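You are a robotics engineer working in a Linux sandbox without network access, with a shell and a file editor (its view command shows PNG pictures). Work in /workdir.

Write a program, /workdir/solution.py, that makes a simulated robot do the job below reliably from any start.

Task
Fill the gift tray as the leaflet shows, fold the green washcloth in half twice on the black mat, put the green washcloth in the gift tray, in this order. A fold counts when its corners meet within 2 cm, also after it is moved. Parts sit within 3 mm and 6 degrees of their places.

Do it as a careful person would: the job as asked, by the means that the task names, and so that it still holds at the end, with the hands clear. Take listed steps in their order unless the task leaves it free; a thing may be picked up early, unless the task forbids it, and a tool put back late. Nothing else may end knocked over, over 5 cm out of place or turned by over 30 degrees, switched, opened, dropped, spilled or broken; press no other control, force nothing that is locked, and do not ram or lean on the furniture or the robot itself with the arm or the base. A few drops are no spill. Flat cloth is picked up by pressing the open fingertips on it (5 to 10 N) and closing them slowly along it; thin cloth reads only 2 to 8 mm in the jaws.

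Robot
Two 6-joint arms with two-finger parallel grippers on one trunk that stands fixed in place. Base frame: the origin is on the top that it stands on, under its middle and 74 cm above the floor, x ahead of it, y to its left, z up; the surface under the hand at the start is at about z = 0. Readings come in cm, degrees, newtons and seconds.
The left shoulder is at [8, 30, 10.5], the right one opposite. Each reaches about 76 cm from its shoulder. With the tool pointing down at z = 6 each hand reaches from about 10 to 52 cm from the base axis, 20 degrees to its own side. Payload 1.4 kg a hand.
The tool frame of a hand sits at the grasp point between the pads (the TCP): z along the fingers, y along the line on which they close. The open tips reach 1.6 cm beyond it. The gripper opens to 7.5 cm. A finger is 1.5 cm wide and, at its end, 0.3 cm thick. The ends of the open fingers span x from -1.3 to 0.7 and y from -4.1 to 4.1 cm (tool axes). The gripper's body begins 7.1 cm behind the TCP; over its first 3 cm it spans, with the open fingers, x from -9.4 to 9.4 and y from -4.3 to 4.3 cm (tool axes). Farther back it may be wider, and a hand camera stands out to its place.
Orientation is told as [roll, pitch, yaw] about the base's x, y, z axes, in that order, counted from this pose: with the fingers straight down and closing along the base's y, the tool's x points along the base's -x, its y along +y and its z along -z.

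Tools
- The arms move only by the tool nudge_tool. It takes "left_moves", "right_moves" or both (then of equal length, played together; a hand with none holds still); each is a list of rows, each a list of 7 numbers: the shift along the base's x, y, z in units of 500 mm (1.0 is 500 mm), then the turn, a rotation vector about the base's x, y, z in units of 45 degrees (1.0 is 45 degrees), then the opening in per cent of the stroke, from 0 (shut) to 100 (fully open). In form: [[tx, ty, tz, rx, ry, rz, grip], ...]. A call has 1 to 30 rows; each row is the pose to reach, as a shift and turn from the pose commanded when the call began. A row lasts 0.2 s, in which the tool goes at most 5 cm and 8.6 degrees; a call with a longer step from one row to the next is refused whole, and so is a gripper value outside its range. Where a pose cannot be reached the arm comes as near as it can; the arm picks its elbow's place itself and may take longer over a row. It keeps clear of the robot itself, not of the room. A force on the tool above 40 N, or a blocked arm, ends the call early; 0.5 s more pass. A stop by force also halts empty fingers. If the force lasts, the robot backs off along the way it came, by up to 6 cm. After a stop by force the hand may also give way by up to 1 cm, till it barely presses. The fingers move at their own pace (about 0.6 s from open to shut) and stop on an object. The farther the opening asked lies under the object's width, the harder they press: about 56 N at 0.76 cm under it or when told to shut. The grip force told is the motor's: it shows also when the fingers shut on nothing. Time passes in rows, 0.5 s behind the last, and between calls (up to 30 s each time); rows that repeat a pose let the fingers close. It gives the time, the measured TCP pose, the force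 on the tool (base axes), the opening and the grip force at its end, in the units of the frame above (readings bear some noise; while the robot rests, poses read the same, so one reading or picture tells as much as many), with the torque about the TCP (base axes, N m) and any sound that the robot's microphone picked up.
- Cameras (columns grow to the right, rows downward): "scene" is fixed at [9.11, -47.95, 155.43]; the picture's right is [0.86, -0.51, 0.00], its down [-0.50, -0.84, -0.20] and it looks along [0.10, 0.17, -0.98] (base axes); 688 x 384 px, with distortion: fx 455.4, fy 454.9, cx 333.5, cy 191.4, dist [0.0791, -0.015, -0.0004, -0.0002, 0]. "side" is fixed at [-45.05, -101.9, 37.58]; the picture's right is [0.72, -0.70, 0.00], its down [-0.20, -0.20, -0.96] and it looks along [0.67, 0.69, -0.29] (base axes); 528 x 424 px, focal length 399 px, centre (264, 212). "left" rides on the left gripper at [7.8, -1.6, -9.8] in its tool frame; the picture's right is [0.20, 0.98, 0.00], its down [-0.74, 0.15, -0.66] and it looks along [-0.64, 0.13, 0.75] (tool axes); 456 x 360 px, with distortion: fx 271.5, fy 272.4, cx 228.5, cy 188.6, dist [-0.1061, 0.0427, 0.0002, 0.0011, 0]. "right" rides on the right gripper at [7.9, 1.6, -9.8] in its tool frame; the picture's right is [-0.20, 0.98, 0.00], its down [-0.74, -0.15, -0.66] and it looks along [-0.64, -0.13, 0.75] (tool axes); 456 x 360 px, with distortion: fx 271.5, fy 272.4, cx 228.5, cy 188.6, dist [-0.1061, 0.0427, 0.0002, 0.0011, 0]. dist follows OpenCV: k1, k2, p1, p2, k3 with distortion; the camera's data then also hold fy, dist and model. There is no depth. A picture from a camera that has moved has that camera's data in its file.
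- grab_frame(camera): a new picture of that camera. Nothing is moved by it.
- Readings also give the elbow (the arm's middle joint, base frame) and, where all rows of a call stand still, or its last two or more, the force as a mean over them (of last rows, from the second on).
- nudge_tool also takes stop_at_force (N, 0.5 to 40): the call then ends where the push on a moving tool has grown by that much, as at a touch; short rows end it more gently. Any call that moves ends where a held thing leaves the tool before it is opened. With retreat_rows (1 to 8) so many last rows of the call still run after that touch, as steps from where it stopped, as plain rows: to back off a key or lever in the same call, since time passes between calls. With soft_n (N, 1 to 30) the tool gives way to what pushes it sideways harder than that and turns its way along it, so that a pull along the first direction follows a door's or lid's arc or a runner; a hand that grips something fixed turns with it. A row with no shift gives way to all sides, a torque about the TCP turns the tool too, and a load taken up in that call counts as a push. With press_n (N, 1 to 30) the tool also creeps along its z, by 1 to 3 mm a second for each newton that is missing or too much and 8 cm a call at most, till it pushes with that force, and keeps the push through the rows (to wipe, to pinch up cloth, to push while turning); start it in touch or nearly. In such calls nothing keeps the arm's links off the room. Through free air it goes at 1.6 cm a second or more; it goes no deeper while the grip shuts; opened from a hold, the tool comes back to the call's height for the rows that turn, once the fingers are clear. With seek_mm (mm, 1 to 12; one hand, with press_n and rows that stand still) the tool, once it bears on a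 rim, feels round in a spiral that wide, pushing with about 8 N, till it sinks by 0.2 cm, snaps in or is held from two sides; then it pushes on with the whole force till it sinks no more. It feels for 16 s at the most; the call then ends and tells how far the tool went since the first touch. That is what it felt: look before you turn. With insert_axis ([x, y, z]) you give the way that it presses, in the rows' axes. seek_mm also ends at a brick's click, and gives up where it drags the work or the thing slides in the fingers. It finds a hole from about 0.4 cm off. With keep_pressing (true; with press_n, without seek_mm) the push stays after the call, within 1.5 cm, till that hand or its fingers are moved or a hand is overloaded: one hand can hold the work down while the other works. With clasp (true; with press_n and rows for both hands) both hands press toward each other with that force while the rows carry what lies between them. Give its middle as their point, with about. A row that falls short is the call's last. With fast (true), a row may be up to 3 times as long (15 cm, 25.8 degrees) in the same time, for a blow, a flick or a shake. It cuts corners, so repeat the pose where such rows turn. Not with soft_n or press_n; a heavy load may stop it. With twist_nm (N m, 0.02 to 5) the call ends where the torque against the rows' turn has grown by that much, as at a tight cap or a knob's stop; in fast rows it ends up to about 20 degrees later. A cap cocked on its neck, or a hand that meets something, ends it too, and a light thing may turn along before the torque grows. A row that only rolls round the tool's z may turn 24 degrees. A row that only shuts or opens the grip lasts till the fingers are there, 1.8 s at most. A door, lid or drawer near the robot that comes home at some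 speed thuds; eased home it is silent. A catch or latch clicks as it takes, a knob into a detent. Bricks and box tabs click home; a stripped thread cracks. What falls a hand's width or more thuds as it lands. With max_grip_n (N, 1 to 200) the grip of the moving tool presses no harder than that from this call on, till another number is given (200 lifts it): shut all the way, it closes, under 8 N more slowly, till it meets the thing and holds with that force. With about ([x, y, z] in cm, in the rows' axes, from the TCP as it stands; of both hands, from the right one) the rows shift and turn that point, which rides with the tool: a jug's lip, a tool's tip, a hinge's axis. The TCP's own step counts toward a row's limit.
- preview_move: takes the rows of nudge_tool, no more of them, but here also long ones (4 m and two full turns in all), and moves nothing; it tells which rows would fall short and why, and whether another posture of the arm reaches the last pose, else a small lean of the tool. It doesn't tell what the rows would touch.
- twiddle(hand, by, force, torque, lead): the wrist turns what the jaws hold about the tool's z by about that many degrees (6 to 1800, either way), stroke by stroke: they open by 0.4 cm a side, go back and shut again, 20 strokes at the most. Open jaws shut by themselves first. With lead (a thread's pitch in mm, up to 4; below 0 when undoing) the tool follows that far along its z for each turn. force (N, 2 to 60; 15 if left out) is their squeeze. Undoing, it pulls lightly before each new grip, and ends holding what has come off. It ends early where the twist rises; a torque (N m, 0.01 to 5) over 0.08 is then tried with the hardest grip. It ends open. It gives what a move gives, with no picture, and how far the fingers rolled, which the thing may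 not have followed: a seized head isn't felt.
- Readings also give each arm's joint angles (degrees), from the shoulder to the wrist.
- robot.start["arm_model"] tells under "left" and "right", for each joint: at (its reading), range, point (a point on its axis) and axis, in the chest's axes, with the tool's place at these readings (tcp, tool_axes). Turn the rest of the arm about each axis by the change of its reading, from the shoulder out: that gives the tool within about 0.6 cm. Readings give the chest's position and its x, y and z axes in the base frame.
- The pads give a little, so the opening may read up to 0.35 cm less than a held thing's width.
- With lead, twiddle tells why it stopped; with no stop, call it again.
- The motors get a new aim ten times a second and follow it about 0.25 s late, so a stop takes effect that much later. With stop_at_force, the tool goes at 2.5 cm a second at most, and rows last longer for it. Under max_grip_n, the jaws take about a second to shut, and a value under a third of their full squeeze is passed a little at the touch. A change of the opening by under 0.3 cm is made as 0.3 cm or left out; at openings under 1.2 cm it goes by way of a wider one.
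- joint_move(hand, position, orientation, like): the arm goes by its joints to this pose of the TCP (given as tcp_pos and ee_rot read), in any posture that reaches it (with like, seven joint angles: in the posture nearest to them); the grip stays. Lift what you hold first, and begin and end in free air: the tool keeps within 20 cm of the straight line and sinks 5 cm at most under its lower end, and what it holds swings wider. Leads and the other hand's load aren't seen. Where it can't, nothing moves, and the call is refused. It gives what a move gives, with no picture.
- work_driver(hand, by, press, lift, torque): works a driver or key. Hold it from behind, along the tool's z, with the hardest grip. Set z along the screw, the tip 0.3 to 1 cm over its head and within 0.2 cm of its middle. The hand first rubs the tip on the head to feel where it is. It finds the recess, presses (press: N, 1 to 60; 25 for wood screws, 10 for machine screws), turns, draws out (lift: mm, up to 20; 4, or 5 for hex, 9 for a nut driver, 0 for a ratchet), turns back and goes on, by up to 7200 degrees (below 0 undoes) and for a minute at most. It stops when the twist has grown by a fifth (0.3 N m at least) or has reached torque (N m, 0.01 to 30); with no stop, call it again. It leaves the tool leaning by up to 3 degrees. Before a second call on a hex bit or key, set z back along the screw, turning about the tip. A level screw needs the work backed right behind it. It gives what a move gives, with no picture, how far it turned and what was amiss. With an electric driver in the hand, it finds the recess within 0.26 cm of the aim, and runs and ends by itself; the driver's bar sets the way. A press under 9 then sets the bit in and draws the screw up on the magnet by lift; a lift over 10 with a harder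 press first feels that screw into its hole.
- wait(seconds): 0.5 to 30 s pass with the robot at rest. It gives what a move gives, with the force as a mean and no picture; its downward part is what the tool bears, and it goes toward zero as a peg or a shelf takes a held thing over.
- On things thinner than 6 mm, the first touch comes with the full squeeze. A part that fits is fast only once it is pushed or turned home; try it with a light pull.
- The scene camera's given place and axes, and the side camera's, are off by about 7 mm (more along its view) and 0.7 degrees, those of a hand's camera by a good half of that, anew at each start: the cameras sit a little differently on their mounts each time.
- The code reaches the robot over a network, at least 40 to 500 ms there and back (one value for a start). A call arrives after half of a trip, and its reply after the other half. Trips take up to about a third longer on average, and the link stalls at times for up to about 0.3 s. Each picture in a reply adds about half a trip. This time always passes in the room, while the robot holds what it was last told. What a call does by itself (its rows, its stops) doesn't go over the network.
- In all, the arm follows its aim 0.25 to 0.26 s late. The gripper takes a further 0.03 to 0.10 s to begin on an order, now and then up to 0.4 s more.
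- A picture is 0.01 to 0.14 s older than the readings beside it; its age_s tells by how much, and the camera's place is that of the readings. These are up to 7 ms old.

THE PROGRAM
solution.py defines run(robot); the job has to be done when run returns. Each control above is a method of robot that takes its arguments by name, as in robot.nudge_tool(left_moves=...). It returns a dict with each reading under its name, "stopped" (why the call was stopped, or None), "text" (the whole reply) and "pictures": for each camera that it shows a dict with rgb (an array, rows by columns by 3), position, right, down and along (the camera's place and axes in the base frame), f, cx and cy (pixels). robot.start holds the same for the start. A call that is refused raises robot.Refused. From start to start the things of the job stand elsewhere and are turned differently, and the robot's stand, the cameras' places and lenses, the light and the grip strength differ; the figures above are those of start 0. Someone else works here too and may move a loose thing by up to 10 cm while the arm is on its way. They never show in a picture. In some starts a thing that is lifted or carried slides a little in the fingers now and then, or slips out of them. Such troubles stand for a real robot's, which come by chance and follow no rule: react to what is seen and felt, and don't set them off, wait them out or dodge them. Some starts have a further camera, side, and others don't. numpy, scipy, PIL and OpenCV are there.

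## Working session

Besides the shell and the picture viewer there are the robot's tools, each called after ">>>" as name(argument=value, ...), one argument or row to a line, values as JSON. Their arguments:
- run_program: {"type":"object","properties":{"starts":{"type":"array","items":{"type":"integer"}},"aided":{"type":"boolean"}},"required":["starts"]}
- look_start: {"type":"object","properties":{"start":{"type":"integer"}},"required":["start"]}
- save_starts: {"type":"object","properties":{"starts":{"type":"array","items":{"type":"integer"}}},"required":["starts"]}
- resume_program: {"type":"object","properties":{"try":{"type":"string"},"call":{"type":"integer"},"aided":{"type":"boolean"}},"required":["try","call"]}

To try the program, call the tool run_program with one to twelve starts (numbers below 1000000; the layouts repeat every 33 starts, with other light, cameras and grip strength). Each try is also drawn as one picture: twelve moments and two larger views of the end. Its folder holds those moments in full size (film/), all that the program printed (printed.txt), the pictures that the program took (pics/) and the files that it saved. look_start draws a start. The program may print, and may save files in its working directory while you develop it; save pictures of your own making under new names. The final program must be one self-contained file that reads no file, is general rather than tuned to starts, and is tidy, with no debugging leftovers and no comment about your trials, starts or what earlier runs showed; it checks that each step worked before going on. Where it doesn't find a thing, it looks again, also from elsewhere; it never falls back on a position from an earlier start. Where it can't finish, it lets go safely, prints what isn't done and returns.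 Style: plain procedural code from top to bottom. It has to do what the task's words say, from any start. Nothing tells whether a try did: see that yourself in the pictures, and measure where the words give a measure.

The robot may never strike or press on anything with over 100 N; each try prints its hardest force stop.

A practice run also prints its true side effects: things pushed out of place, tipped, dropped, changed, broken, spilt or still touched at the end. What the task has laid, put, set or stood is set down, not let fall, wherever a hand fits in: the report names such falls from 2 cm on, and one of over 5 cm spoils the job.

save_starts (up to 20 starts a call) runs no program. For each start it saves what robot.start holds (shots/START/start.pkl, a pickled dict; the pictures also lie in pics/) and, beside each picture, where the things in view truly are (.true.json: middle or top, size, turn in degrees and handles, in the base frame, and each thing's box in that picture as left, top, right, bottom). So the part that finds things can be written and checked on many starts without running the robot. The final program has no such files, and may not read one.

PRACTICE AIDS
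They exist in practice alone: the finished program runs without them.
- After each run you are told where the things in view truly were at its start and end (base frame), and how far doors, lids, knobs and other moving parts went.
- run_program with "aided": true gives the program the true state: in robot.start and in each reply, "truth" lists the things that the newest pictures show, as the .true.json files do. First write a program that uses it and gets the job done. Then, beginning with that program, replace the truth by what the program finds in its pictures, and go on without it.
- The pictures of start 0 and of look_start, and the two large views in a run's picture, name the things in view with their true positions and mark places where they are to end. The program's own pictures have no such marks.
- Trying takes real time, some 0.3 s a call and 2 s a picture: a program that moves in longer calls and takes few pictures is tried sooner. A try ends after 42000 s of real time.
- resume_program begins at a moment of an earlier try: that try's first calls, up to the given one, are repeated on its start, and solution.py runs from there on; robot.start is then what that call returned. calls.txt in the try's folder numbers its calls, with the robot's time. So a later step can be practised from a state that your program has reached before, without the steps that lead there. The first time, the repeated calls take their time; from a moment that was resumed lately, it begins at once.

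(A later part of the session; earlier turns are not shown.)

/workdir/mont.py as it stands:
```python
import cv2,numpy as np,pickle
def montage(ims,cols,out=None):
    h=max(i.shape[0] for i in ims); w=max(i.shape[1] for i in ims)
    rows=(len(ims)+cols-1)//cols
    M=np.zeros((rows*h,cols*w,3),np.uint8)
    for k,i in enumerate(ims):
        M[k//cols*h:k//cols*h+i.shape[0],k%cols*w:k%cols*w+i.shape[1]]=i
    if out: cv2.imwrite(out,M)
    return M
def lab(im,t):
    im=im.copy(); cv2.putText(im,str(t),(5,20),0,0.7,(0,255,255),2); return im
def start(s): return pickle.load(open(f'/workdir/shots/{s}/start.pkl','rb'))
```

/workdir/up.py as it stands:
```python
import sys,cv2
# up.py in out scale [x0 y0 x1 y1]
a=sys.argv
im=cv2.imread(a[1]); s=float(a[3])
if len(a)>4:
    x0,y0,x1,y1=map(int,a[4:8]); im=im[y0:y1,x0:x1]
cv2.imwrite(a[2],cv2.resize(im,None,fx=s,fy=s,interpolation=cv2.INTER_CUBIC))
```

View /workdir/v/m0.png

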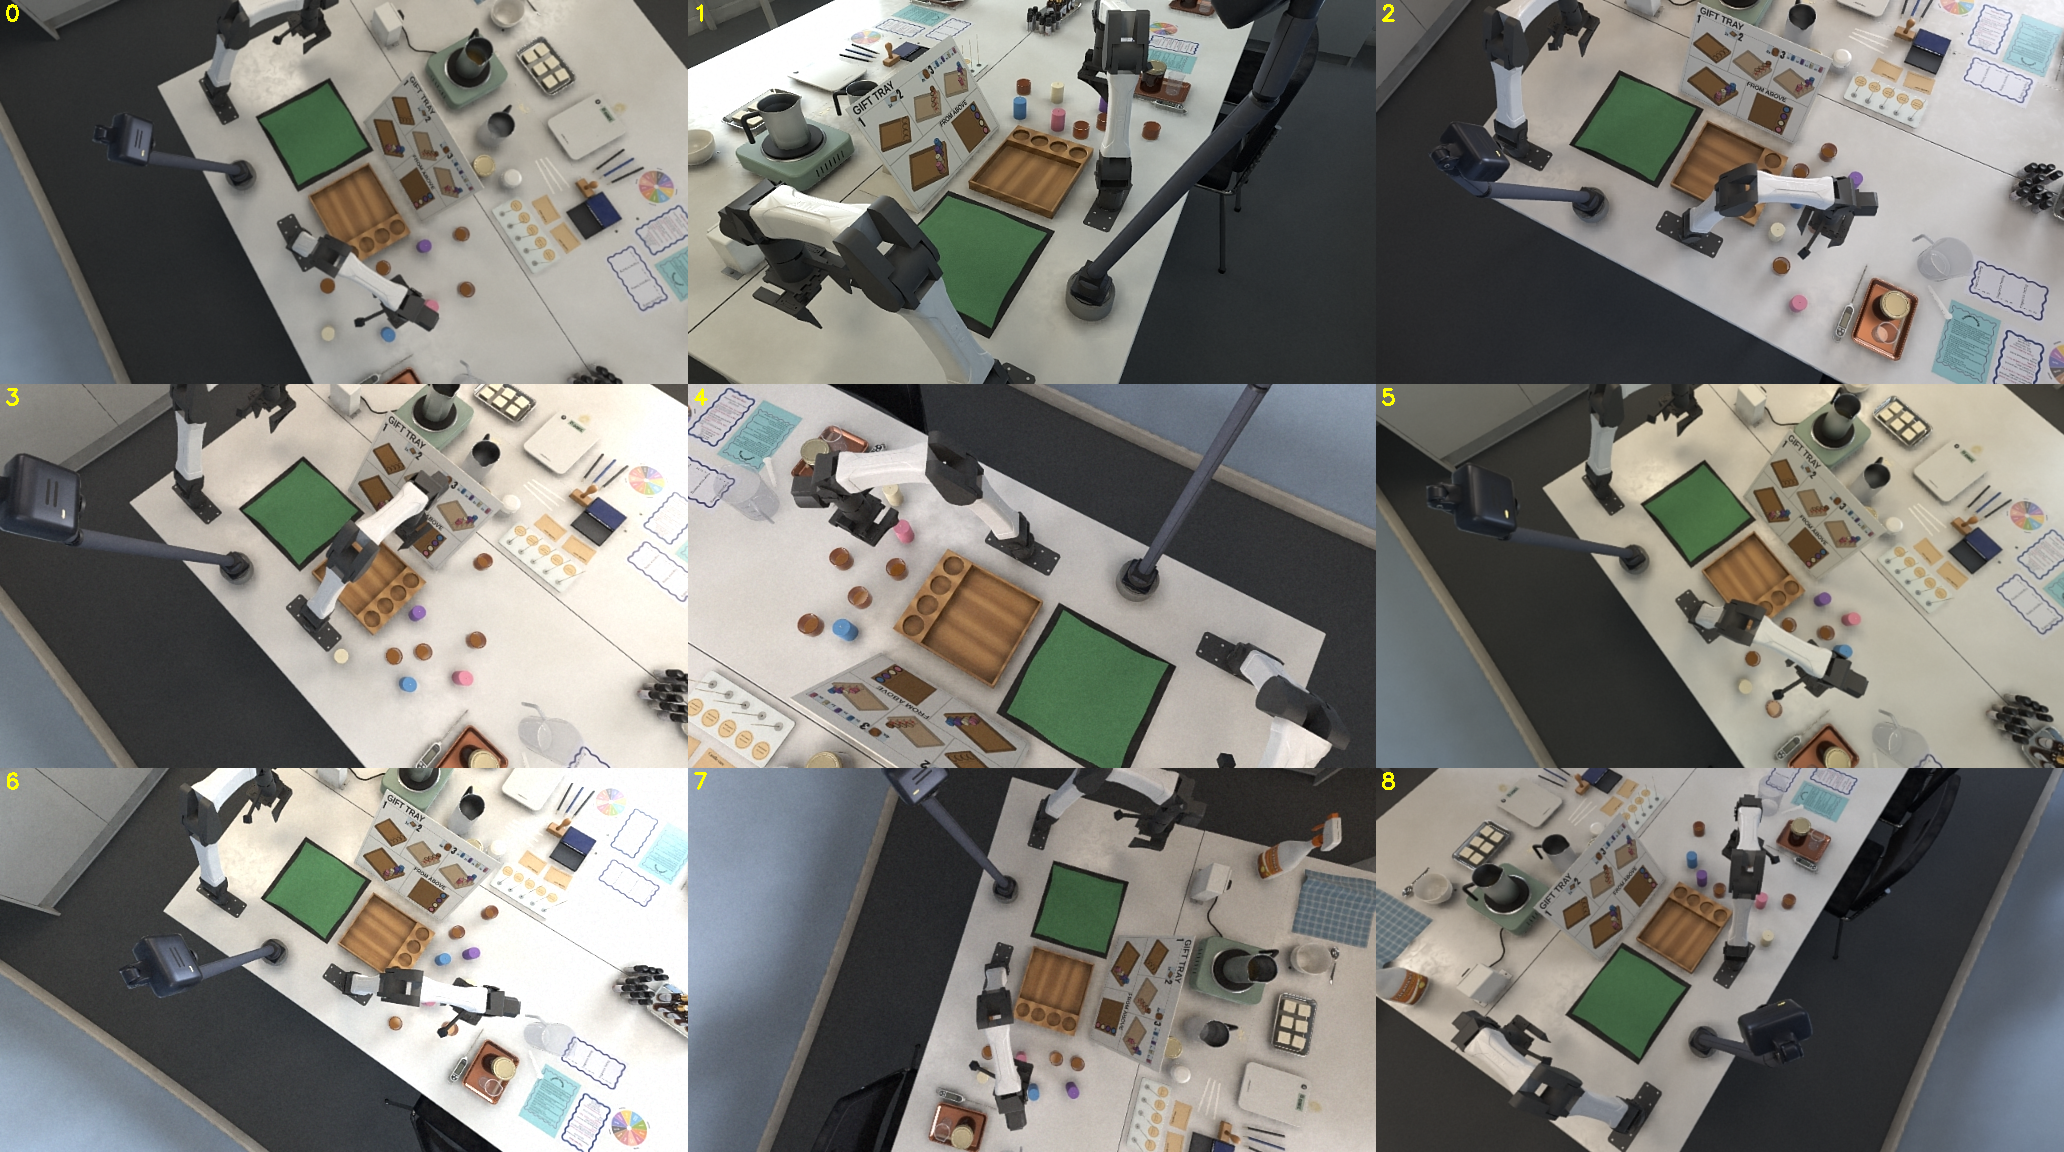

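```bash
cd /workdir; for k in "black mat" "gift tray" "washcloth" "leaflet" "copper" "thermom"; do grep "$k" all.txt | sort | uniq -c; done; awk '{print $1,$2}' all.txt | grep -v -- --- | sort | uniq -c; python3 -c "
from mont import *
import re,json,glob
P=[]
for s in range(40):
    d=start(s); sc=d['pictures']['scene']
    print(s,d['right_tcp_pos'],d['right_ee_rot'],d['left_tcp_pos'],list(d['pictures']),sc['position'],sc['f'],sc['rgb'].shape,d['pictures']['right']['f'],d['pictures']['right']['rgb'].shape,d['chest position'])
for l in open('all.txt'):
    if 'votive' in l: P.append(eval(re.search(r'\[.*?\]',l).group(0)))
P=np.array(P); print(P.min(0),P.max(0)); r=np.hypot(P[:,0]-6,P[:,1]+30); print(r.min(),r.max())
"

```

```text
     37    black mat [29.8, 1.5, 0.3] [32.0, 31.0] -90.0 
      3    black mat [29.8, 31.5, 0.3] [32.0, 31.0] -90.0 
      3    gift tray [28.8, -2.0, 1.4] [28.4, 24.4, 2.8] -90.0 
     37    gift tray [28.8, -28.4, 0.6] [20.0, 23.2] -90.0 
     19    gift tray [28.8, -32.0, 1.4] [28.4, 24.4, 2.8] -90.0 
      3    gift tray [28.8, 1.6, 0.6] [20.0, 23.2] -90.0 
     36    green washcloth [29.9, 1.4, 0.6] None None [[14.9, 15.6, 0.6], [15.6, -12.5, 0.6], [44.0, -12.3, 0.6], [43.3, 15.8, 0.6]]
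      2    green washcloth [29.9, 31.4, 0.6] None None [[14.9, 45.6, 0.6], [15.6, 17.5, 0.6], [44.0, 17.7, 0.6], [43.3, 45.8, 0.6]]
      1    green washcloth [30.2, 0.7, 0.6] None None [[14.9, 14.6, 0.6], [16.2, -13.5, 0.6], [44.6, -12.7, 0.6], [43.3, 15.4, 0.6]]
      1    green washcloth [30.2, 30.5, 0.6] None None [[15.0, 44.4, 0.6], [16.2, 16.3, 0.6], [44.5, 17.1, 0.6], [43.4, 45.2, 0.6]]
      1    leaflet [56.3, 6.6, 13.3] [42.0, 19.3, 26.5] -91.0 
      5    leaflet [56.7, -25.0, 13.3] [42.0, 19.3, 26.5] -90.0 
      2    leaflet [56.7, 5.0, 13.3] [42.0, 19.3, 26.5] -90.0 
     29    copper tray [9.5, -89.5, 0.7] [13.7, 19.2, 1.4] -88.0 
     32    probe thermometer [9.4, -80.0, 0.9] [24.3, 2.7, 1.7] 0.0 
     40 black mat
     40 blue votive
     31 candle jar
      5 candle lid
     29 copper tray
     40 cream votive
      5 finished candle
     62 gift tray
     40 green washcloth
      1 hold button
      1 hot plate
     32 jar lid
      1 leaflet [56.3,
      7 leaflet [56.7,
     40 pink votive
     19 plastic beaker
      1 power button
     32 probe thermometer
     40 purple votive
      1 unit button
    160 votive glass
     13 waxed wick
0 [18.76, -62.88, 11.69] [-1.0, 0.1, -0.2] [39.76, 29.63, 10.89] ['scene', 'right', 'left', 'side'] [  9.11 -47.95 155.43] 455.4 (384, 688, 3) 271.5 (360, 456, 3) [0.01, 0.0, 10.49]
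1 [18.77, -62.82, 11.74] [-0.8, 0.1, -0.3] [39.66, 29.66, 11.03] ['scene', 'right', 'left', 'side'] [-12.77  56.71  85.41] 467.2 (384, 688, 3) 271.5 (360, 456, 3) [-0.01, 0.0, 10.51]
2 [18.77, -62.9, 11.75] [-1.0, 0.1, -0.3] [39.8, 29.64, 10.84] ['scene', 'right', 'left', 'side'] [-25.44 -53.05 143.68] 495.3 (384, 688, 3) 271.5 (360, 456, 3) [-0.0, 0.01, 10.5]
3 [39.74, -29.71, 12.23] [0.3, 1.4, 0.5] [39.83, 29.69, 11.3] ['scene', 'right', 'left', 'side'] [ -0.4  -46.02 110.6 ] 339.2 (384, 688, 3) 271.5 (360, 456, 3) [-0.03, -0.0, 10.48]
4 [18.77, -62.85, 11.73] [-1.0, 0.0, -0.2] [39.86, 29.7, 10.83] ['scene', 'right', 'left', 'side'] [ 48.19  -4.83 115.6 ] 474.4 (384, 688, 3) 271.5 (360, 456, 3) [-0.01, 0.0, 10.5]
5 [18.83, -62.79, 11.94] [-0.6, 0.0, -0.3] [39.75, 29.71, 11.27] ['scene', 'right', 'left', 'side'] [  1.52 -42.16 114.64] 323.8 (384, 688, 3) 271.5 (360, 456, 3) [0.01, 0.01, 10.52]
6 [18.73, -62.91, 11.95] [-0.9, 0.2, -0.4] [39.81, 29.69, 11.83] ['scene', 'right', 'left', 'side'] [ -0.74 -28.23 119.3 ] 311.0 (384, 688, 3) 271.5 (360, 456, 3) [0.0, 0.0, 10.51]
7 [18.76, -62.85, 11.7] [-0.8, 0.1, -0.2] [39.59, 29.69, 11.35] ['scene', 'right', 'left', 'side'] [ 15.44 -32.46 119.19] 305.7 (384, 688, 3) 271.5 (360, 456, 3) [0.02, -0.01, 10.49]
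8 [18.74, -62.86, 11.76] [-0.9, 0.2, -0.2] [39.66, 29.62, 10.99] ['scene', 'right', 'left', 'side'] [ -7.99   9.38 121.  ] 352.7 (384, 688, 3) 271.5 (360, 456, 3) [0.01, 0.0, 10.5]
9 [39.67, -29.69, 11.89] [0.2, 1.6, 0.0] [39.81, 29.65, 12.64] ['scene', 'right', 'left', 'side'] [ -7.53 -51.33 115.06] 296.1 (384, 688, 3) 271.5 (360, 456, 3) [0.0, 0.03, 10.49]
10 [18.79, -62.82, 11.74] [-0.7, 0.0, -0.3] [39.75, 29.68, 11.05] ['scene', 'right', 'left', 'side'] [ 39.08 -28.28 117.26] 324.4 (384, 688, 3) 271.5 (360, 456, 3) [-0.01, -0.02, 10.51]
11 [18.68, -62.88, 11.76] [-1.0, 0.3, -0.2] [39.7, 29.68, 10.98] ['scene', 'right', 'left', 'side'] [80.19 27.31 86.06] 505.6 (384, 688, 3) 271.5 (360, 456, 3) [0.01, -0.01, 10.5]
12 [18.72, -62.81, 11.7] [-0.6, 0.2, -0.3] [39.77, 29.68, 11.03] ['scene', 'right', 'left', 'side'] [-27.56 -25.5  140.6 ] 505.6 (384, 688, 3) 271.5 (360, 456, 3) [-0.01, 0.01, 10.51]
13 [39.7, -29.67, 11.77] [0.2, 2.2, 0.0] [39.29, 29.68, 10.99] ['scene', 'right', 'left', 'side'] [  1.66  18.52 114.65] 273.9 (384, 688, 3) 271.5 (360, 456, 3) [-0.01, 0.01, 10.52]
14 [18.71, -62.9, 11.68] [-1.0, 0.2, -0.3] [39.86, 29.63, 11.13] ['scene', 'right', 'left', 'side'] [ 39.77 -28.57 115.72] 346.9 (384, 688, 3) 271.5 (360, 456, 3) [-0.0, -0.0, 10.5]
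15 [39.76, -29.67, 12.58] [0.3, 1.4, 0.0] [39.5, 29.7, 12.97] ['scene', 'right', 'left', 'side'] [-11.73 -46.97 112.68] 333.9 (384, 688, 3) 271.5 (360, 456, 3) [-0.01, -0.01, 10.52]
16 [18.79, -62.95, 12.15] [-1.0, 0.1, -0.3] [39.73, 29.64, 11.43] ['scene', 'right', 'left', 'side'] [ 38.01 -49.39 155.91] 373.3 (384, 688, 3) 271.5 (360, 456, 3) [-0.01, -0.02, 10.5]
17 [18.82, -62.93, 11.78] [-0.9, -0.1, -0.3] [39.62, 29.62, 11.09] ['scene', 'right', 'left', 'side'] [ 81.9  -26.21  97.67] 463.0 (384, 688, 3) 271.5 (360, 456, 3) [-0.01, -0.0, 10.49]
18 [8.48, -64.3, 11.67] [0.0, 0.2, -0.5] [39.86, 29.63, 11.61] ['scene', 'right', 'left', 'side'] [ 17.74 -38.88 157.41] 406.8 (384, 688, 3) 271.5 (360, 456, 3) [0.01, 0.0, 10.51]
19 [39.44, -29.69, 12.11] [0.2, 2.8, 0.0] [39.74, 29.66, 11.28] ['scene', 'right', 'left', 'side'] [-29.64 -80.62 110.09] 505.6 (384, 688, 3) 271.5 (360, 456, 3) [0.01, -0.01, 10.51]
20 [6.74, -57.12, 11.72] [0.1, 0.3, -0.4] [39.75, 29.63, 11.51] ['scene', 'right', 'left', 'side'] [ 60.48 -26.89 110.86] 385.8 (384, 688, 3) 271.5 (360, 456, 3) [0.0, -0.0, 10.51]
21 [39.77, -29.7, 11.74] [0.3, 2.0, 0.9] [39.58, 29.65, 10.94] ['scene', 'right', 'left', 'side'] [ -0.66 -47.4  114.02] 302.7 (384, 688, 3) 271.5 (360, 456, 3) [-0.0, 0.01, 10.49]
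22 [6.78, -57.07, 11.22] [0.2, 0.2, -0.5] [39.76, 29.63, 10.95] ['scene', 'right', 'left', 'side'] [ -3.05 -38.54 116.82] 326.4 (384, 688, 3) 271.5 (360, 456, 3) [0.01, -0.02, 10.5]
23 [18.72, -62.88, 11.73] [-1.0, 0.3, -0.2] [39.72, 29.72, 10.97] ['scene', 'right', 'left', 'side'] [-15.91 -41.51 145.37] 505.6 (384, 688, 3) 271.5 (360, 456, 3) [-0.01, 0.01, 10.5]
24 [39.73, -29.67, 11.85] [0.2, 2.2, -0.1] [39.72, 29.65, 10.99] ['scene', 'right', 'left', 'side'] [ -6.62  23.08 112.87] 309.8 (384, 688, 3) 271.5 (360, 456, 3) [-0.01, -0.02, 10.49]
25 [18.68, -62.83, 11.69] [-0.8, 0.2, -0.3] [39.69, 29.66, 10.96] ['scene', 'right', 'left', 'side'] [ -1.15 -31.49 116.82] 351.8 (384, 688, 3) 271.5 (360, 456, 3) [0.01, -0.02, 10.51]
26 [8.44, -64.33, 11.85] [-0.1, 0.4, -0.5] [39.85, 29.67, 11.16] ['scene', 'right', 'left', 'side'] [ -1.98   7.79 112.75] 315.0 (384, 688, 3) 271.5 (360, 456, 3) [-0.02, 0.0, 10.5]
27 [8.4, -64.29, 11.67] [0.1, 0.4, -0.5] [39.75, 29.7, 11.01] ['scene', 'right', 'left', 'side'] [ 34.03 -14.85 116.27] 309.5 (384, 688, 3) 271.5 (360, 456, 3) [0.0, -0.01, 10.49]
28 [18.72, -62.85, 11.75] [-0.9, 0.2, -0.3] [39.82, 29.67, 11.08] ['scene', 'right', 'left', 'side'] [-14.04 -58.32 146.46] 439.0 (384, 688, 3) 271.5 (360, 456, 3) [0.01, 0.01, 10.5]
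29 [18.76, -62.92, 11.76] [-1.0, 0.1, -0.2] [39.5, 29.69, 11.33] ['scene', 'right', 'left', 'side'] [ 56.67   2.02 146.64] 505.6 (384, 688, 3) 271.5 (360, 456, 3) [-0.0, -0.0, 10.5]
30 [18.72, -62.96, 12.22] [-1.4, 0.3, -0.1] [39.68, 29.67, 10.26] ['scene', 'right', 'left', 'side'] [ 36.96 -56.61 111.16] 286.7 (384, 688, 3) 271.5 (360, 456, 3) [0.01, -0.0, 10.48]
31 [18.87, -62.85, 11.78] [-0.9, -0.2, -0.2] [39.72, 29.65, 11.03] ['scene', 'right', 'left', 'side'] [-22.85  45.26  87.87] 449.6 (384, 688, 3) 271.5 (360, 456, 3) [0.01, -0.0, 10.49]
32 [18.83, -62.8, 11.71] [-0.7, -0.2, -0.3] [39.8, 29.66, 10.95] ['scene', 'right', 'left', 'side'] [-17.22 -16.12 110.55] 495.1 (384, 688, 3) 271.5 (360, 456, 3) [-0.01, -0.01, 10.49]
33 [18.75, -62.88, 11.69] [-1.0, 0.1, -0.2] [39.75, 29.65, 10.9] ['scene', 'right', 'left', 'side'] [-16.25   2.62 151.09] 436.1 (384, 688, 3) 271.5 (360, 456, 3) [-0.0, 0.0, 10.48]
34 [18.78, -62.82, 11.72] [-0.8, 0.1, -0.3] [39.69, 29.65, 11.01] ['scene', 'right', 'left', 'side'] [-17.11 -43.75 154.77] 491.1 (384, 688, 3) 271.5 (360, 456, 3) [-0.0, 0.0, 10.5]
35 [18.77, -62.91, 11.75] [-1.0, 0.1, -0.3] [39.79, 29.62, 10.84] ['scene', 'right', 'left', 'side'] [-20.99 -34.58 148.53] 505.6 (384, 688, 3) 271.5 (360, 456, 3) [0.0, 0.0, 10.51]
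36 [39.74, -29.72, 12.25] [0.3, 1.4, 0.5] [39.81, 29.68, 11.29] ['scene', 'right', 'left', 'side'] [-16.86 -28.81 144.85] 505.6 (384, 688, 3) 271.5 (360, 456, 3) [0.0, 0.01, 10.51]
37 [18.78, -62.89, 11.73] [-1.0, 0.0, -0.2] [39.9, 29.71, 10.82] ['scene', 'right', 'left', 'side'] [ 44.19   5.45 114.35] 451.7 (384, 688, 3) 271.5 (360, 456, 3) [-0.01, -0.01, 10.51]
38 [18.78, -62.75, 11.96] [-0.6, 0.0, -0.3] [39.74, 29.7, 11.3] ['scene', 'right', 'left', 'side'] [  0.17 -32.74 115.97] 341.6 (384, 688, 3) 271.5 (360, 456, 3) [0.02, -0.0, 10.48]
39 [18.71, -62.92, 11.94] [-0.9, 0.2, -0.4] [39.83, 29.67, 11.83] ['scene', 'right', 'left', 'side'] [-21.51 -38.4  149.13] 505.6 (384, 688, 3) 271.5 (360, 456, 3) [-0.01, 0.0, 10.5]
[ -4.  -73.    1.8] [ 63.3 -12.8   3.4]
11.985407794480752 63.257647758986415
```

```bash
cd /workdir; cat > geo.py <<'E'
import numpy as np,cv2
def proj(c,P):
    P=np.asarray(P,float); d=P-c['position']
    x=d@c['right']; y=d@c['down']; z=d@c['along']
    x=x/z;y=y/z
    k=c.get('dist')
    if k is not None:
        r2=x*x+y*y; g=1+k[0]*r2+k[1]*r2**2+k[4]*r2**3
        x,y=x*g+2*k[2]*x*y+k[3]*(r2+2*x*x), y*g+k[2]*(r2+2*y*y)+2*k[3]*x*y
    return np.stack([c['f']*x+c['cx'],c.get('fy',c['f'])*y+c['cy']],-1)
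def rect(c,o,u,v,w,h,s):
    a,b=np.meshgrid(np.arange(int(w*s))/s,np.arange(int(h*s))/s)
    P=np.array(o)+a[...,None]*np.array(u)+b[...,None]*np.array(v)
    m=proj(c,P).astype(np.float32)
    return cv2.remap(np.ascontiguousarray(c['rgb'][...,::-1]),m[...,0],m[...,1],cv2.INTER_CUBIC)
E
python3 -c "
from mont import *; from geo import *
ims=[]
for s in range(40):
    c=start(s)['pictures']['scene']
    top=np.array([64,-2,26.5]); bot=np.array([47,-2,0]); v=(bot-top)/np.linalg.norm(bot-top)
    ims.append(lab(rect(c,top-2*v,[0,-1,0],v,46,36,8),s))
montage(ims[:20],5,'v/l0.png');montage(ims[20:],5,'v/l1.png')
"
```

```text
(no output)
```

View /workdir/v/l0.png

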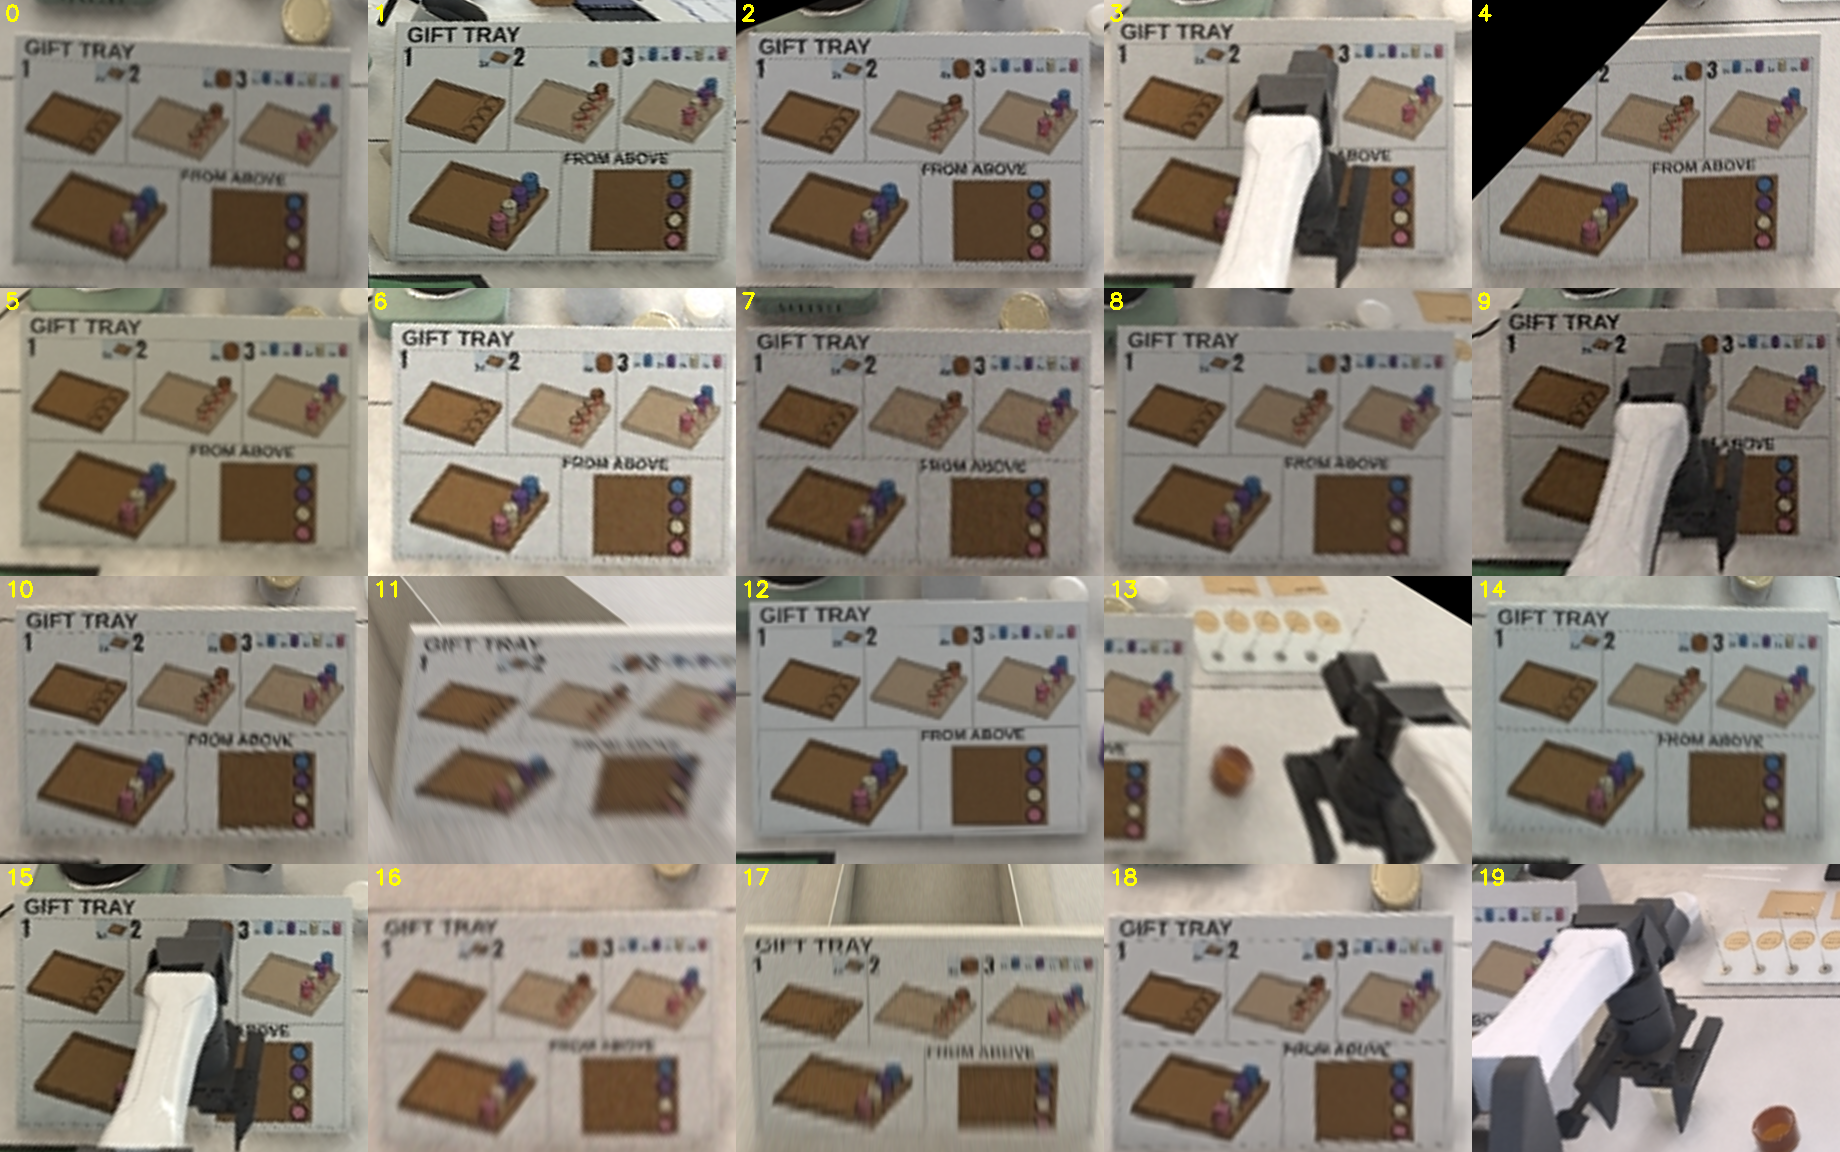

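View /workdir/v/l1.png

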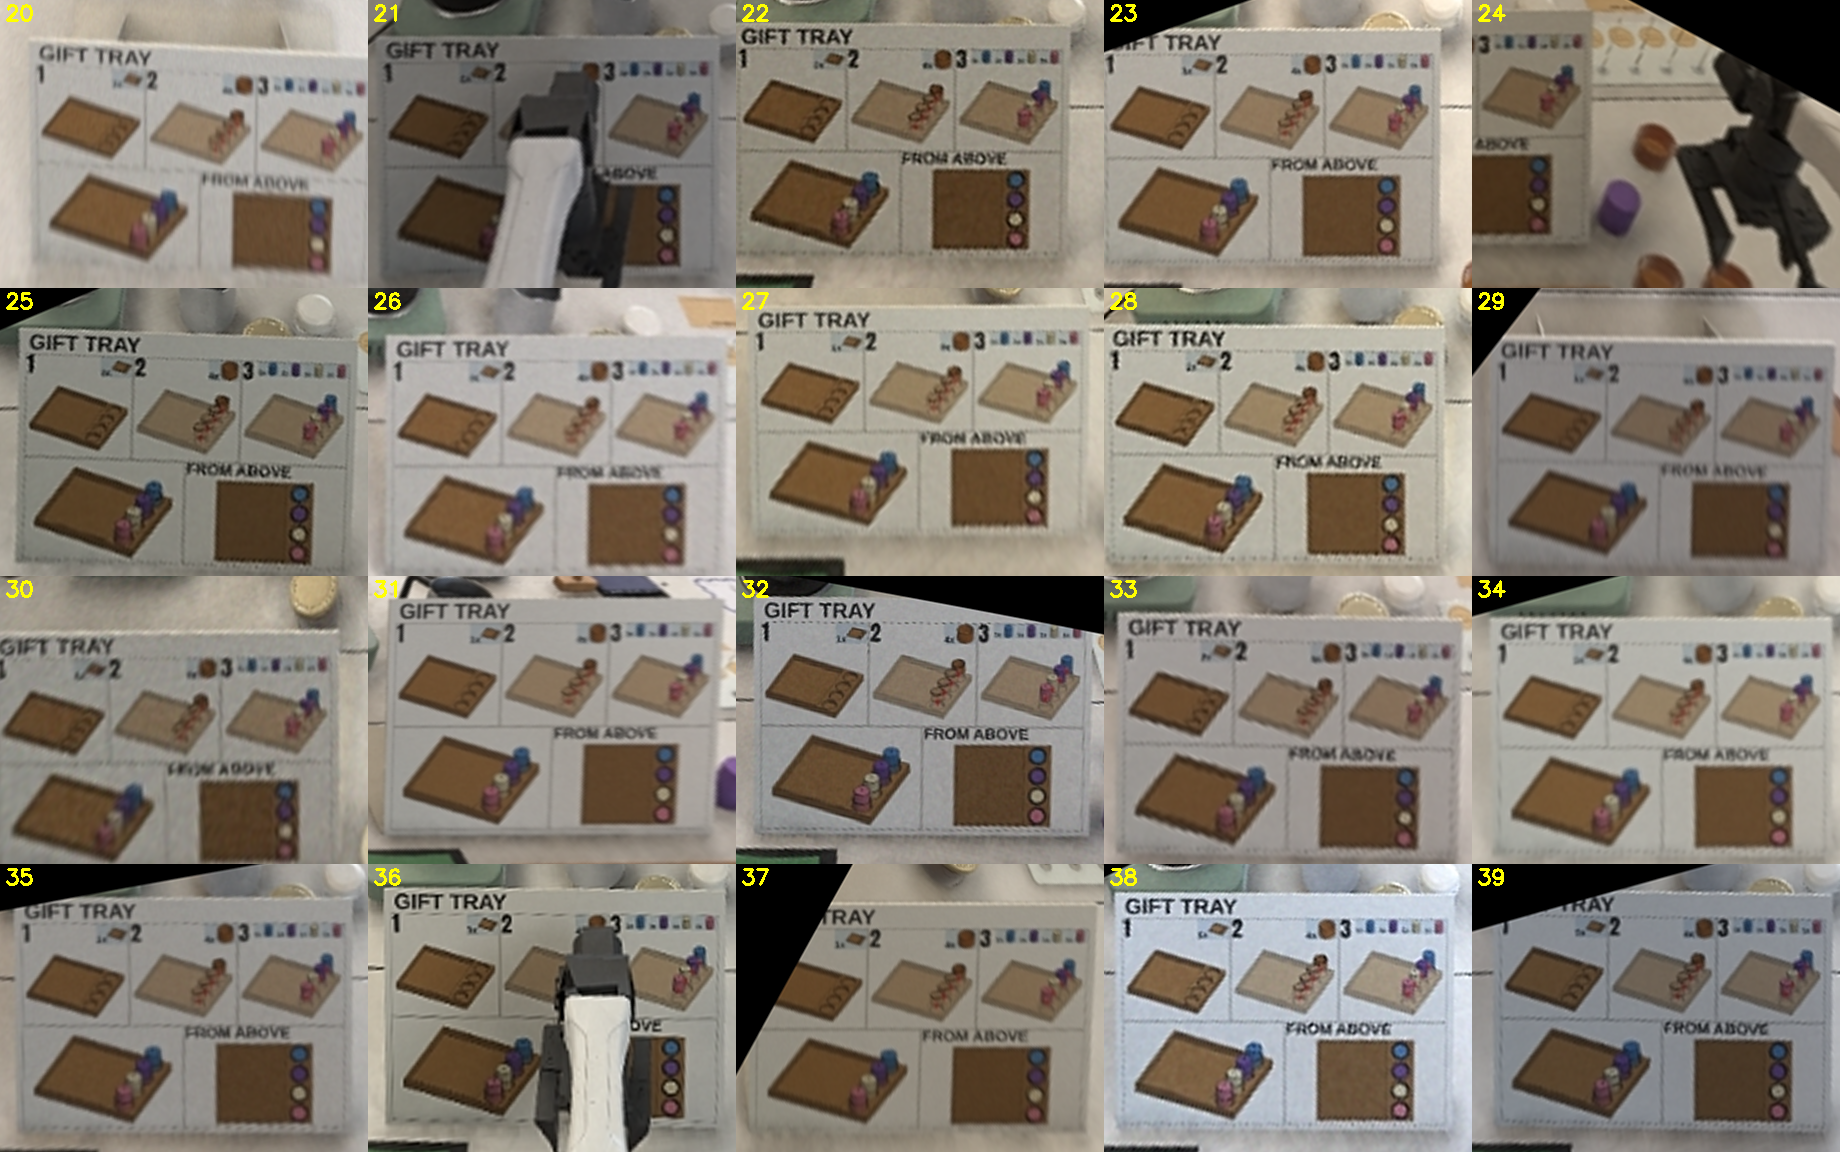

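```bash
cd /workdir; awk '/^--- (13|19|24|18|20|22|26|27|30)$/{p=1;print;next} /^---/{p=0} p' all.txt | grep -E "^---|votive|washcloth" | cut -c1-150; python3 -c "
from mont import *
montage([lab(cv2.imread(f'shots/{s}/pics/000_scene.png'),s) for s in [11,13,17,19,24,31]],3,f'v/m0.png')
"
```

```text
--- 13
   blue votive candle [22.0, -37.7, 3.4] [4.2, 4.2, 6.7] 178.0 
   cream votive candle [40.4, -20.9, 3.4] [4.2, 4.2, 6.7] -73.0 
   green washcloth [29.9, 31.4, 0.6] None None [[14.9, 45.6, 0.6], [15.6, 17.5, 0.6], [44.0, 17.7, 0.6], [43.3, 45.8, 0.6]]
   pink votive candle [21.2, -30.0, 3.4] [4.2, 4.2, 6.7] 126.0 
   purple votive candle [33.2, -41.9, 3.4] [4.2, 4.2, 6.7] 178.0 
   votive glass [11.4, -13.8, 1.8] [5.0, 5.0, 3.6] 115.0 
   votive glass [27.4, -20.6, 1.8] [5.0, 5.0, 3.6] 86.0 
   votive glass [54.9, -22.4, 1.8] [5.0, 5.0, 3.6] 16.0 
   votive glass [31.2, -30.9, 1.8] [5.0, 5.0, 3.6] 52.0 
--- 18
   blue votive candle [14.5, -55.2, 3.4] [4.2, 4.2, 6.7] 77.0 
   cream votive candle [4.3, -61.6, 3.4] [4.2, 4.2, 6.7] -149.0 
   green washcloth [29.9, 1.4, 0.6] None None [[14.9, 15.6, 0.6], [15.6, -12.5, 0.6], [44.0, -12.3, 0.6], [43.3, 15.8, 0.6]]
   pink votive candle [32.6, -68.6, 3.4] [4.2, 4.2, 6.7] 132.0 
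   purple votive candle [37.5, -60.1, 3.4] [4.2, 4.2, 6.7] 118.0 
   votive glass [47.1, -56.2, 1.8] [5.0, 5.0, 3.6] -99.0 
   votive glass [25.3, -57.5, 1.8] [5.0, 5.0, 3.6] 62.0 
   votive glass [44.0, -72.8, 1.8] [5.0, 5.0, 3.6] -12.0 
   votive glass [18.5, -66.0, 1.8] [5.0, 5.0, 3.6] 51.0 
--- 19
   blue votive candle [-4.0, -13.9, 3.4] [4.2, 4.2, 6.7] -118.0 
   cream votive candle [49.3, -26.6, 3.4] [4.2, 4.2, 6.7] 111.0 
   green washcloth [29.9, 31.4, 0.6] None None [[14.9, 45.6, 0.6], [15.6, 17.5, 0.6], [44.0, 17.7, 0.6], [43.3, 45.8, 0.6]]
   pink votive candle [19.0, -39.6, 3.4] [4.2, 4.2, 6.7] 53.0 
   purple votive candle [16.7, -24.6, 3.4] [4.2, 4.2, 6.7] 151.0 
   votive glass [35.7, -24.2, 1.8] [5.0, 5.0, 3.6] 9.0 
   votive glass [44.7, -40.7, 1.8] [5.0, 5.0, 3.6] -91.0 
   votive glass [24.9, -22.3, 1.8] [5.0, 5.0, 3.6] 18.0 
   votive glass [11.7, -13.1, 1.8] [5.0, 5.0, 3.6] 172.0 
--- 20
   blue votive candle [54.0, -55.5, 3.4] [4.2, 4.2, 6.7] -113.0 
   cream votive candle [11.7, -40.8, 3.4] [4.2, 4.2, 6.7] 97.0 
   green washcloth [29.9, 1.4, 0.6] None None [[14.9, 15.6, 0.6], [15.6, -12.5, 0.6], [44.0, -12.3, 0.6], [43.3, 15.8, 0.6]]
   pink votive candle [17.5, -58.4, 3.4] [4.2, 4.2, 6.7] -101.0 
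   purple votive candle [32.3, -68.5, 3.4] [4.2, 4.2, 6.7] 59.0 
   votive glass [16.1, -67.0, 1.8] [5.0, 5.0, 3.6] 87.0 
   votive glass [26.3, -57.7, 1.8] [5.0, 5.0, 3.6] -62.0 
   votive glass [37.1, -54.2, 1.8] [5.0, 5.0, 3.6] -99.0 
   votive glass [43.7, -64.8, 1.8] [5.0, 5.0, 3.6] -66.0 
--- 22
   blue votive candle [29.4, -71.4, 3.4] [4.2, 4.2, 6.7] -92.0 
   cream votive candle [23.7, -63.2, 3.4] [4.2, 4.2, 6.7] -125.0 
   green washcloth [29.9, 1.4, 0.6] None None [[14.9, 15.6, 0.6], [15.6, -12.5, 0.6], [44.0, -12.3, 0.6], [43.3, 15.8, 0.6]]
   pink votive candle [39.0, -52.1, 3.4] [4.2, 4.2, 6.7] 131.0 
   purple votive candle [29.6, -51.5, 3.4] [4.2, 4.2, 6.7] -169.0 
   votive glass [7.1, -53.8, 1.8] [5.0, 5.0, 3.6] 128.0 
   votive glass [21.2, -73.0, 1.8] [5.0, 5.0, 3.6] 26.0 
   votive glass [42.8, -60.9, 1.8] [5.0, 5.0, 3.6] 90.0 
   votive glass [50.1, -53.9, 1.8] [5.0, 5.0, 3.6] 158.0 
--- 24
   blue votive candle [26.7, -23.9, 3.4] [4.2, 4.2, 6.7] -41.0 
   cream votive candle [9.3, -12.8, 3.4] [4.2, 4.2, 6.7] 41.0 
   green washcloth [30.2, 30.5, 0.6] None None [[15.0, 44.4, 0.6], [16.2, 16.3, 0.6], [44.5, 17.1, 0.6], [43.4, 45.2, 0.6]]
   pink votive candle [24.4, -38.7, 3.4] [4.2, 4.2, 6.7] -125.0 
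   purple votive candle [50.1, -20.2, 3.4] [4.2, 4.2, 6.7] 82.0 
   votive glass [41.0, -30.2, 1.8] [5.0, 5.0, 3.6] -65.0 
   votive glass [58.9, -28.3, 1.8] [5.0, 5.0, 3.6] 29.0 
   votive glass [33.8, -42.2, 1.8] [5.0, 5.0, 3.6] 137.0 
   votive glass [41.8, -22.2, 1.8] [5.0, 5.0, 3.6] 89.0 
--- 26
   blue votive candle [49.9, -60.8, 3.4] [4.2, 4.2, 6.7] 43.0 
   cream votive candle [23.3, -59.5, 3.4] [4.2, 4.2, 6.7] 79.0 
   green washcloth [29.9, 1.4, 0.6] None None [[14.9, 15.6, 0.6], [15.6, -12.5, 0.6], [44.0, -12.3, 0.6], [43.3, 15.8, 0.6]]
   pink votive candle [29.4, -50.7, 3.4] [4.2, 4.2, 6.7] 114.0 
   purple votive candle [34.6, -58.3, 3.4] [4.2, 4.2, 6.7] 111.0 
   votive glass [18.8, -70.1, 1.8] [5.0, 5.0, 3.6] 124.0 
   votive glass [32.4, -67.8, 1.8] [5.0, 5.0, 3.6] -7.0 
   votive glass [6.4, -47.1, 1.8] [5.0, 5.0, 3.6] 127.0 
   votive glass [42.0, -50.8, 1.8] [5.0, 5.0, 3.6] 74.0 
--- 27
   blue votive candle [46.8, -50.1, 3.4] [4.2, 4.2, 6.7] 132.0 
   cream votive candle [32.2, -51.5, 3.4] [4.2, 4.2, 6.7] -145.0 
   green washcloth [29.9, 1.4, 0.6] None None [[14.9, 15.6, 0.6], [15.6, -12.5, 0.6], [44.0, -12.3, 0.6], [43.3, 15.8, 0.6]]
   pink votive candle [39.4, -55.2, 3.4] [4.2, 4.2, 6.7] -24.0 
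   purple votive candle [23.1, -56.1, 3.4] [4.2, 4.2, 6.7] 66.0 
   votive glass [37.2, -66.7, 1.8] [5.0, 5.0, 3.6] -118.0 
   votive glass [7.3, -65.7, 1.8] [5.0, 5.0, 3.6] -45.0 
   votive glass [14.0, -56.3, 1.8] [5.0, 5.0, 3.6] -57.0 
   votive glass [28.8, -68.6, 1.8] [5.0, 5.0, 3.6] -114.0 
--- 30
   blue votive candle [40.4, -51.7, 3.4] [4.2, 4.2, 6.7] -88.0 
   cream votive candle [48.3, -51.0, 3.4] [4.2, 4.2, 6.7] -24.0 
   green washcloth [29.9, 1.4, 0.6] None None [[14.9, 15.6, 0.6], [15.6, -12.5, 0.6], [44.0, -12.3, 0.6], [43.3, 15.8, 0.6]]
   pink votive candle [10.4, -58.5, 3.4] [4.2, 4.2, 6.7] -88.0 
   purple votive candle [19.1, -70.6, 3.4] [4.2, 4.2, 6.7] -178.0 
   votive glass [26.3, -50.9, 1.8] [5.0, 5.0, 3.6] 161.0 
   votive glass [40.9, -67.8, 1.8] [5.0, 5.0, 3.6] 107.0 
   votive glass [41.2, -59.8, 1.8] [5.0, 5.0, 3.6] -81.0 
   votive glass [32.3, -68.2, 1.8] [5.0, 5.0, 3.6] -158.0 
```

View /workdir/v/m0.png

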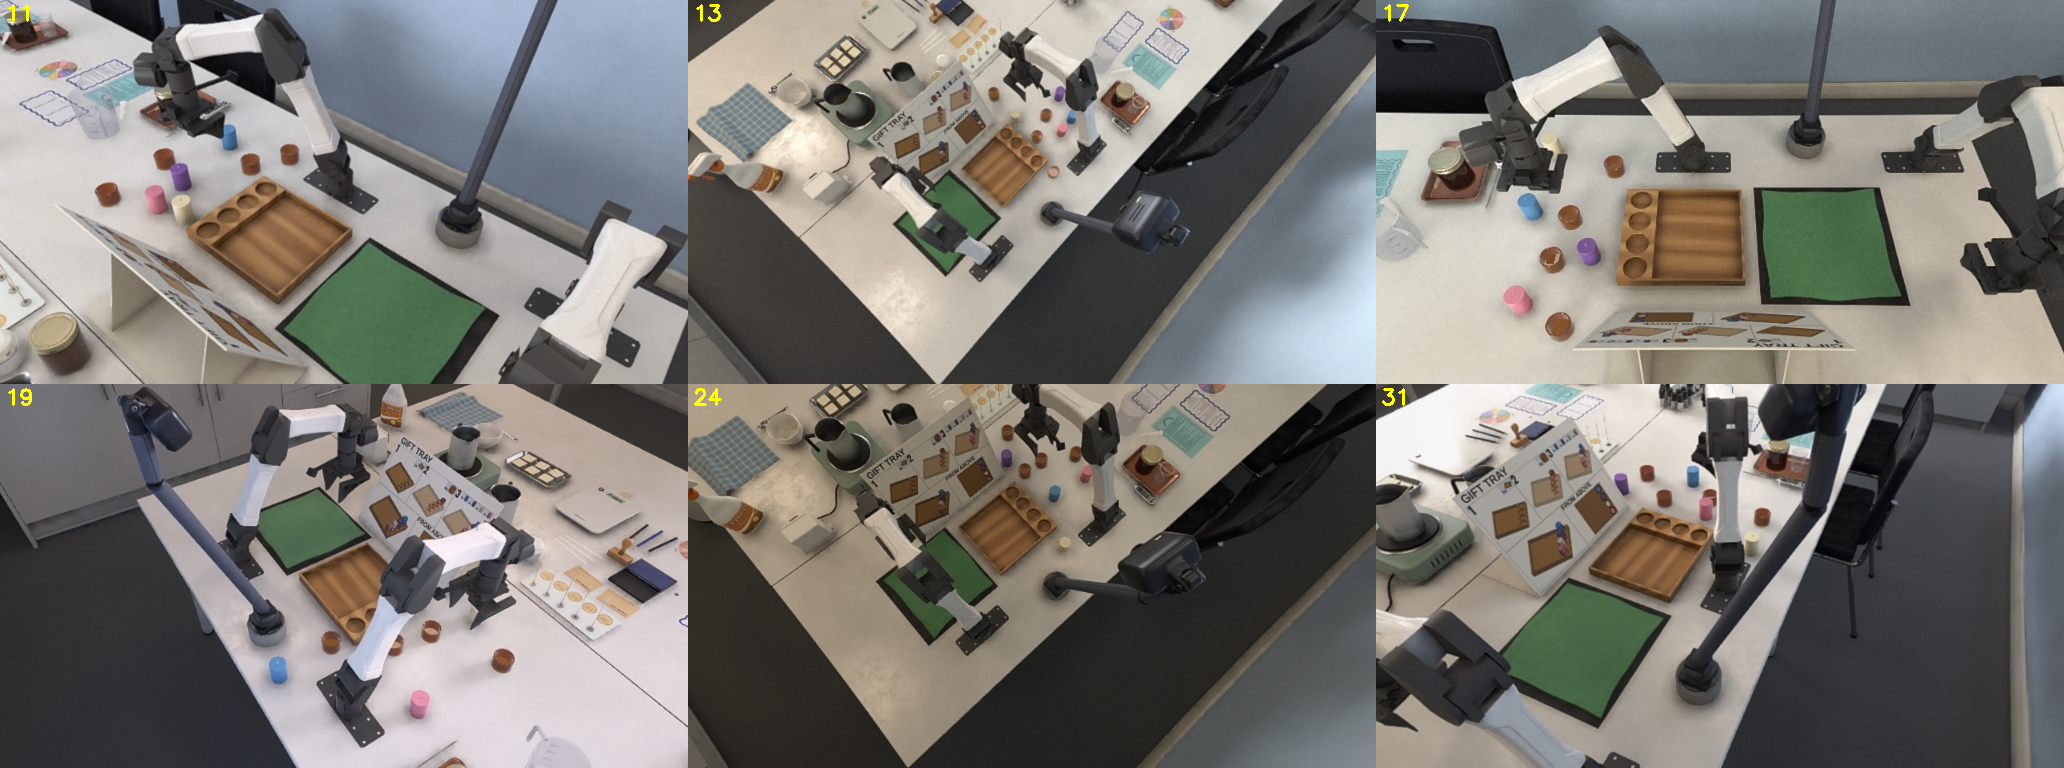

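```bash
cd /workdir
cat > solution.py <<'E'
import numpy as np, time, pickle, os
from scipy.spatial.transform import Rotation as Rot
def run(robot):
    print(os.getcwd(), os.listdir('.'))
    log=[]
    st={'r':robot.start}
    def show(r,tag):
        print(tag,r['time_s'],r['right_tcp_pos'],r['right_ee_rot'],r['right_force'],r['right_finger_gap'],r['stopped'],list(r.get('pictures',{})))
    def mv(d,rv=(0,0,0),g=100,n=None,hold=0,**k):
        d=np.array(d,float); rv=np.array(rv,float)
        n=n or max(1,int(np.ceil(max(np.linalg.norm(d)/3,np.linalg.norm(rv)/6))))
        rows=[list(d*(i+1)/n/50)+list(rv*(i+1)/n/45)+[g] for i in range(n)]
        rows+=[rows[-1]]*hold
        t=time.time()
        r=robot.nudge_tool(right_moves=rows,**k); show(r,f'mv {d} {rv} {time.time()-t:.2f}'); st['r']=r
        return r
    def pic(c='right'):
        t=time.time()
        r=robot.grab_frame(camera=c); log.append(r); print('pic',time.time()-t, r.keys()); return r
    r=mv([0,0,3]); print(r['text'])
    r=pic(); print(r['text'])
    mv([10,10,0]); mv([0,10,0]); pic()
    for g in (60,30,0,100):
        mv([0,0,0],g=g,hold=3); pic()
    for i in range(6): mv([0.2,0,0])
    for i in range(10): mv([-0.2,0,0])
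    for i in range(6): mv([0,0.2,0])
    for i in range(10): mv([0,-0.2,0])
    for i in range(10): mv([0,0,-0.2])
    for i in range(14): mv([0,0,0.2])
    mv([-8,0,0]); pic()
    mv([0,0,6],[0,10,0]); pic()
    print(robot.preview_move(right_moves=[[0,0,0.2,0,0,0,100],[0.8,0,0,0,0,0,100]]))
    pickle.dump(log,open('log.pkl','wb'))
E
```

```text
(no output)
```

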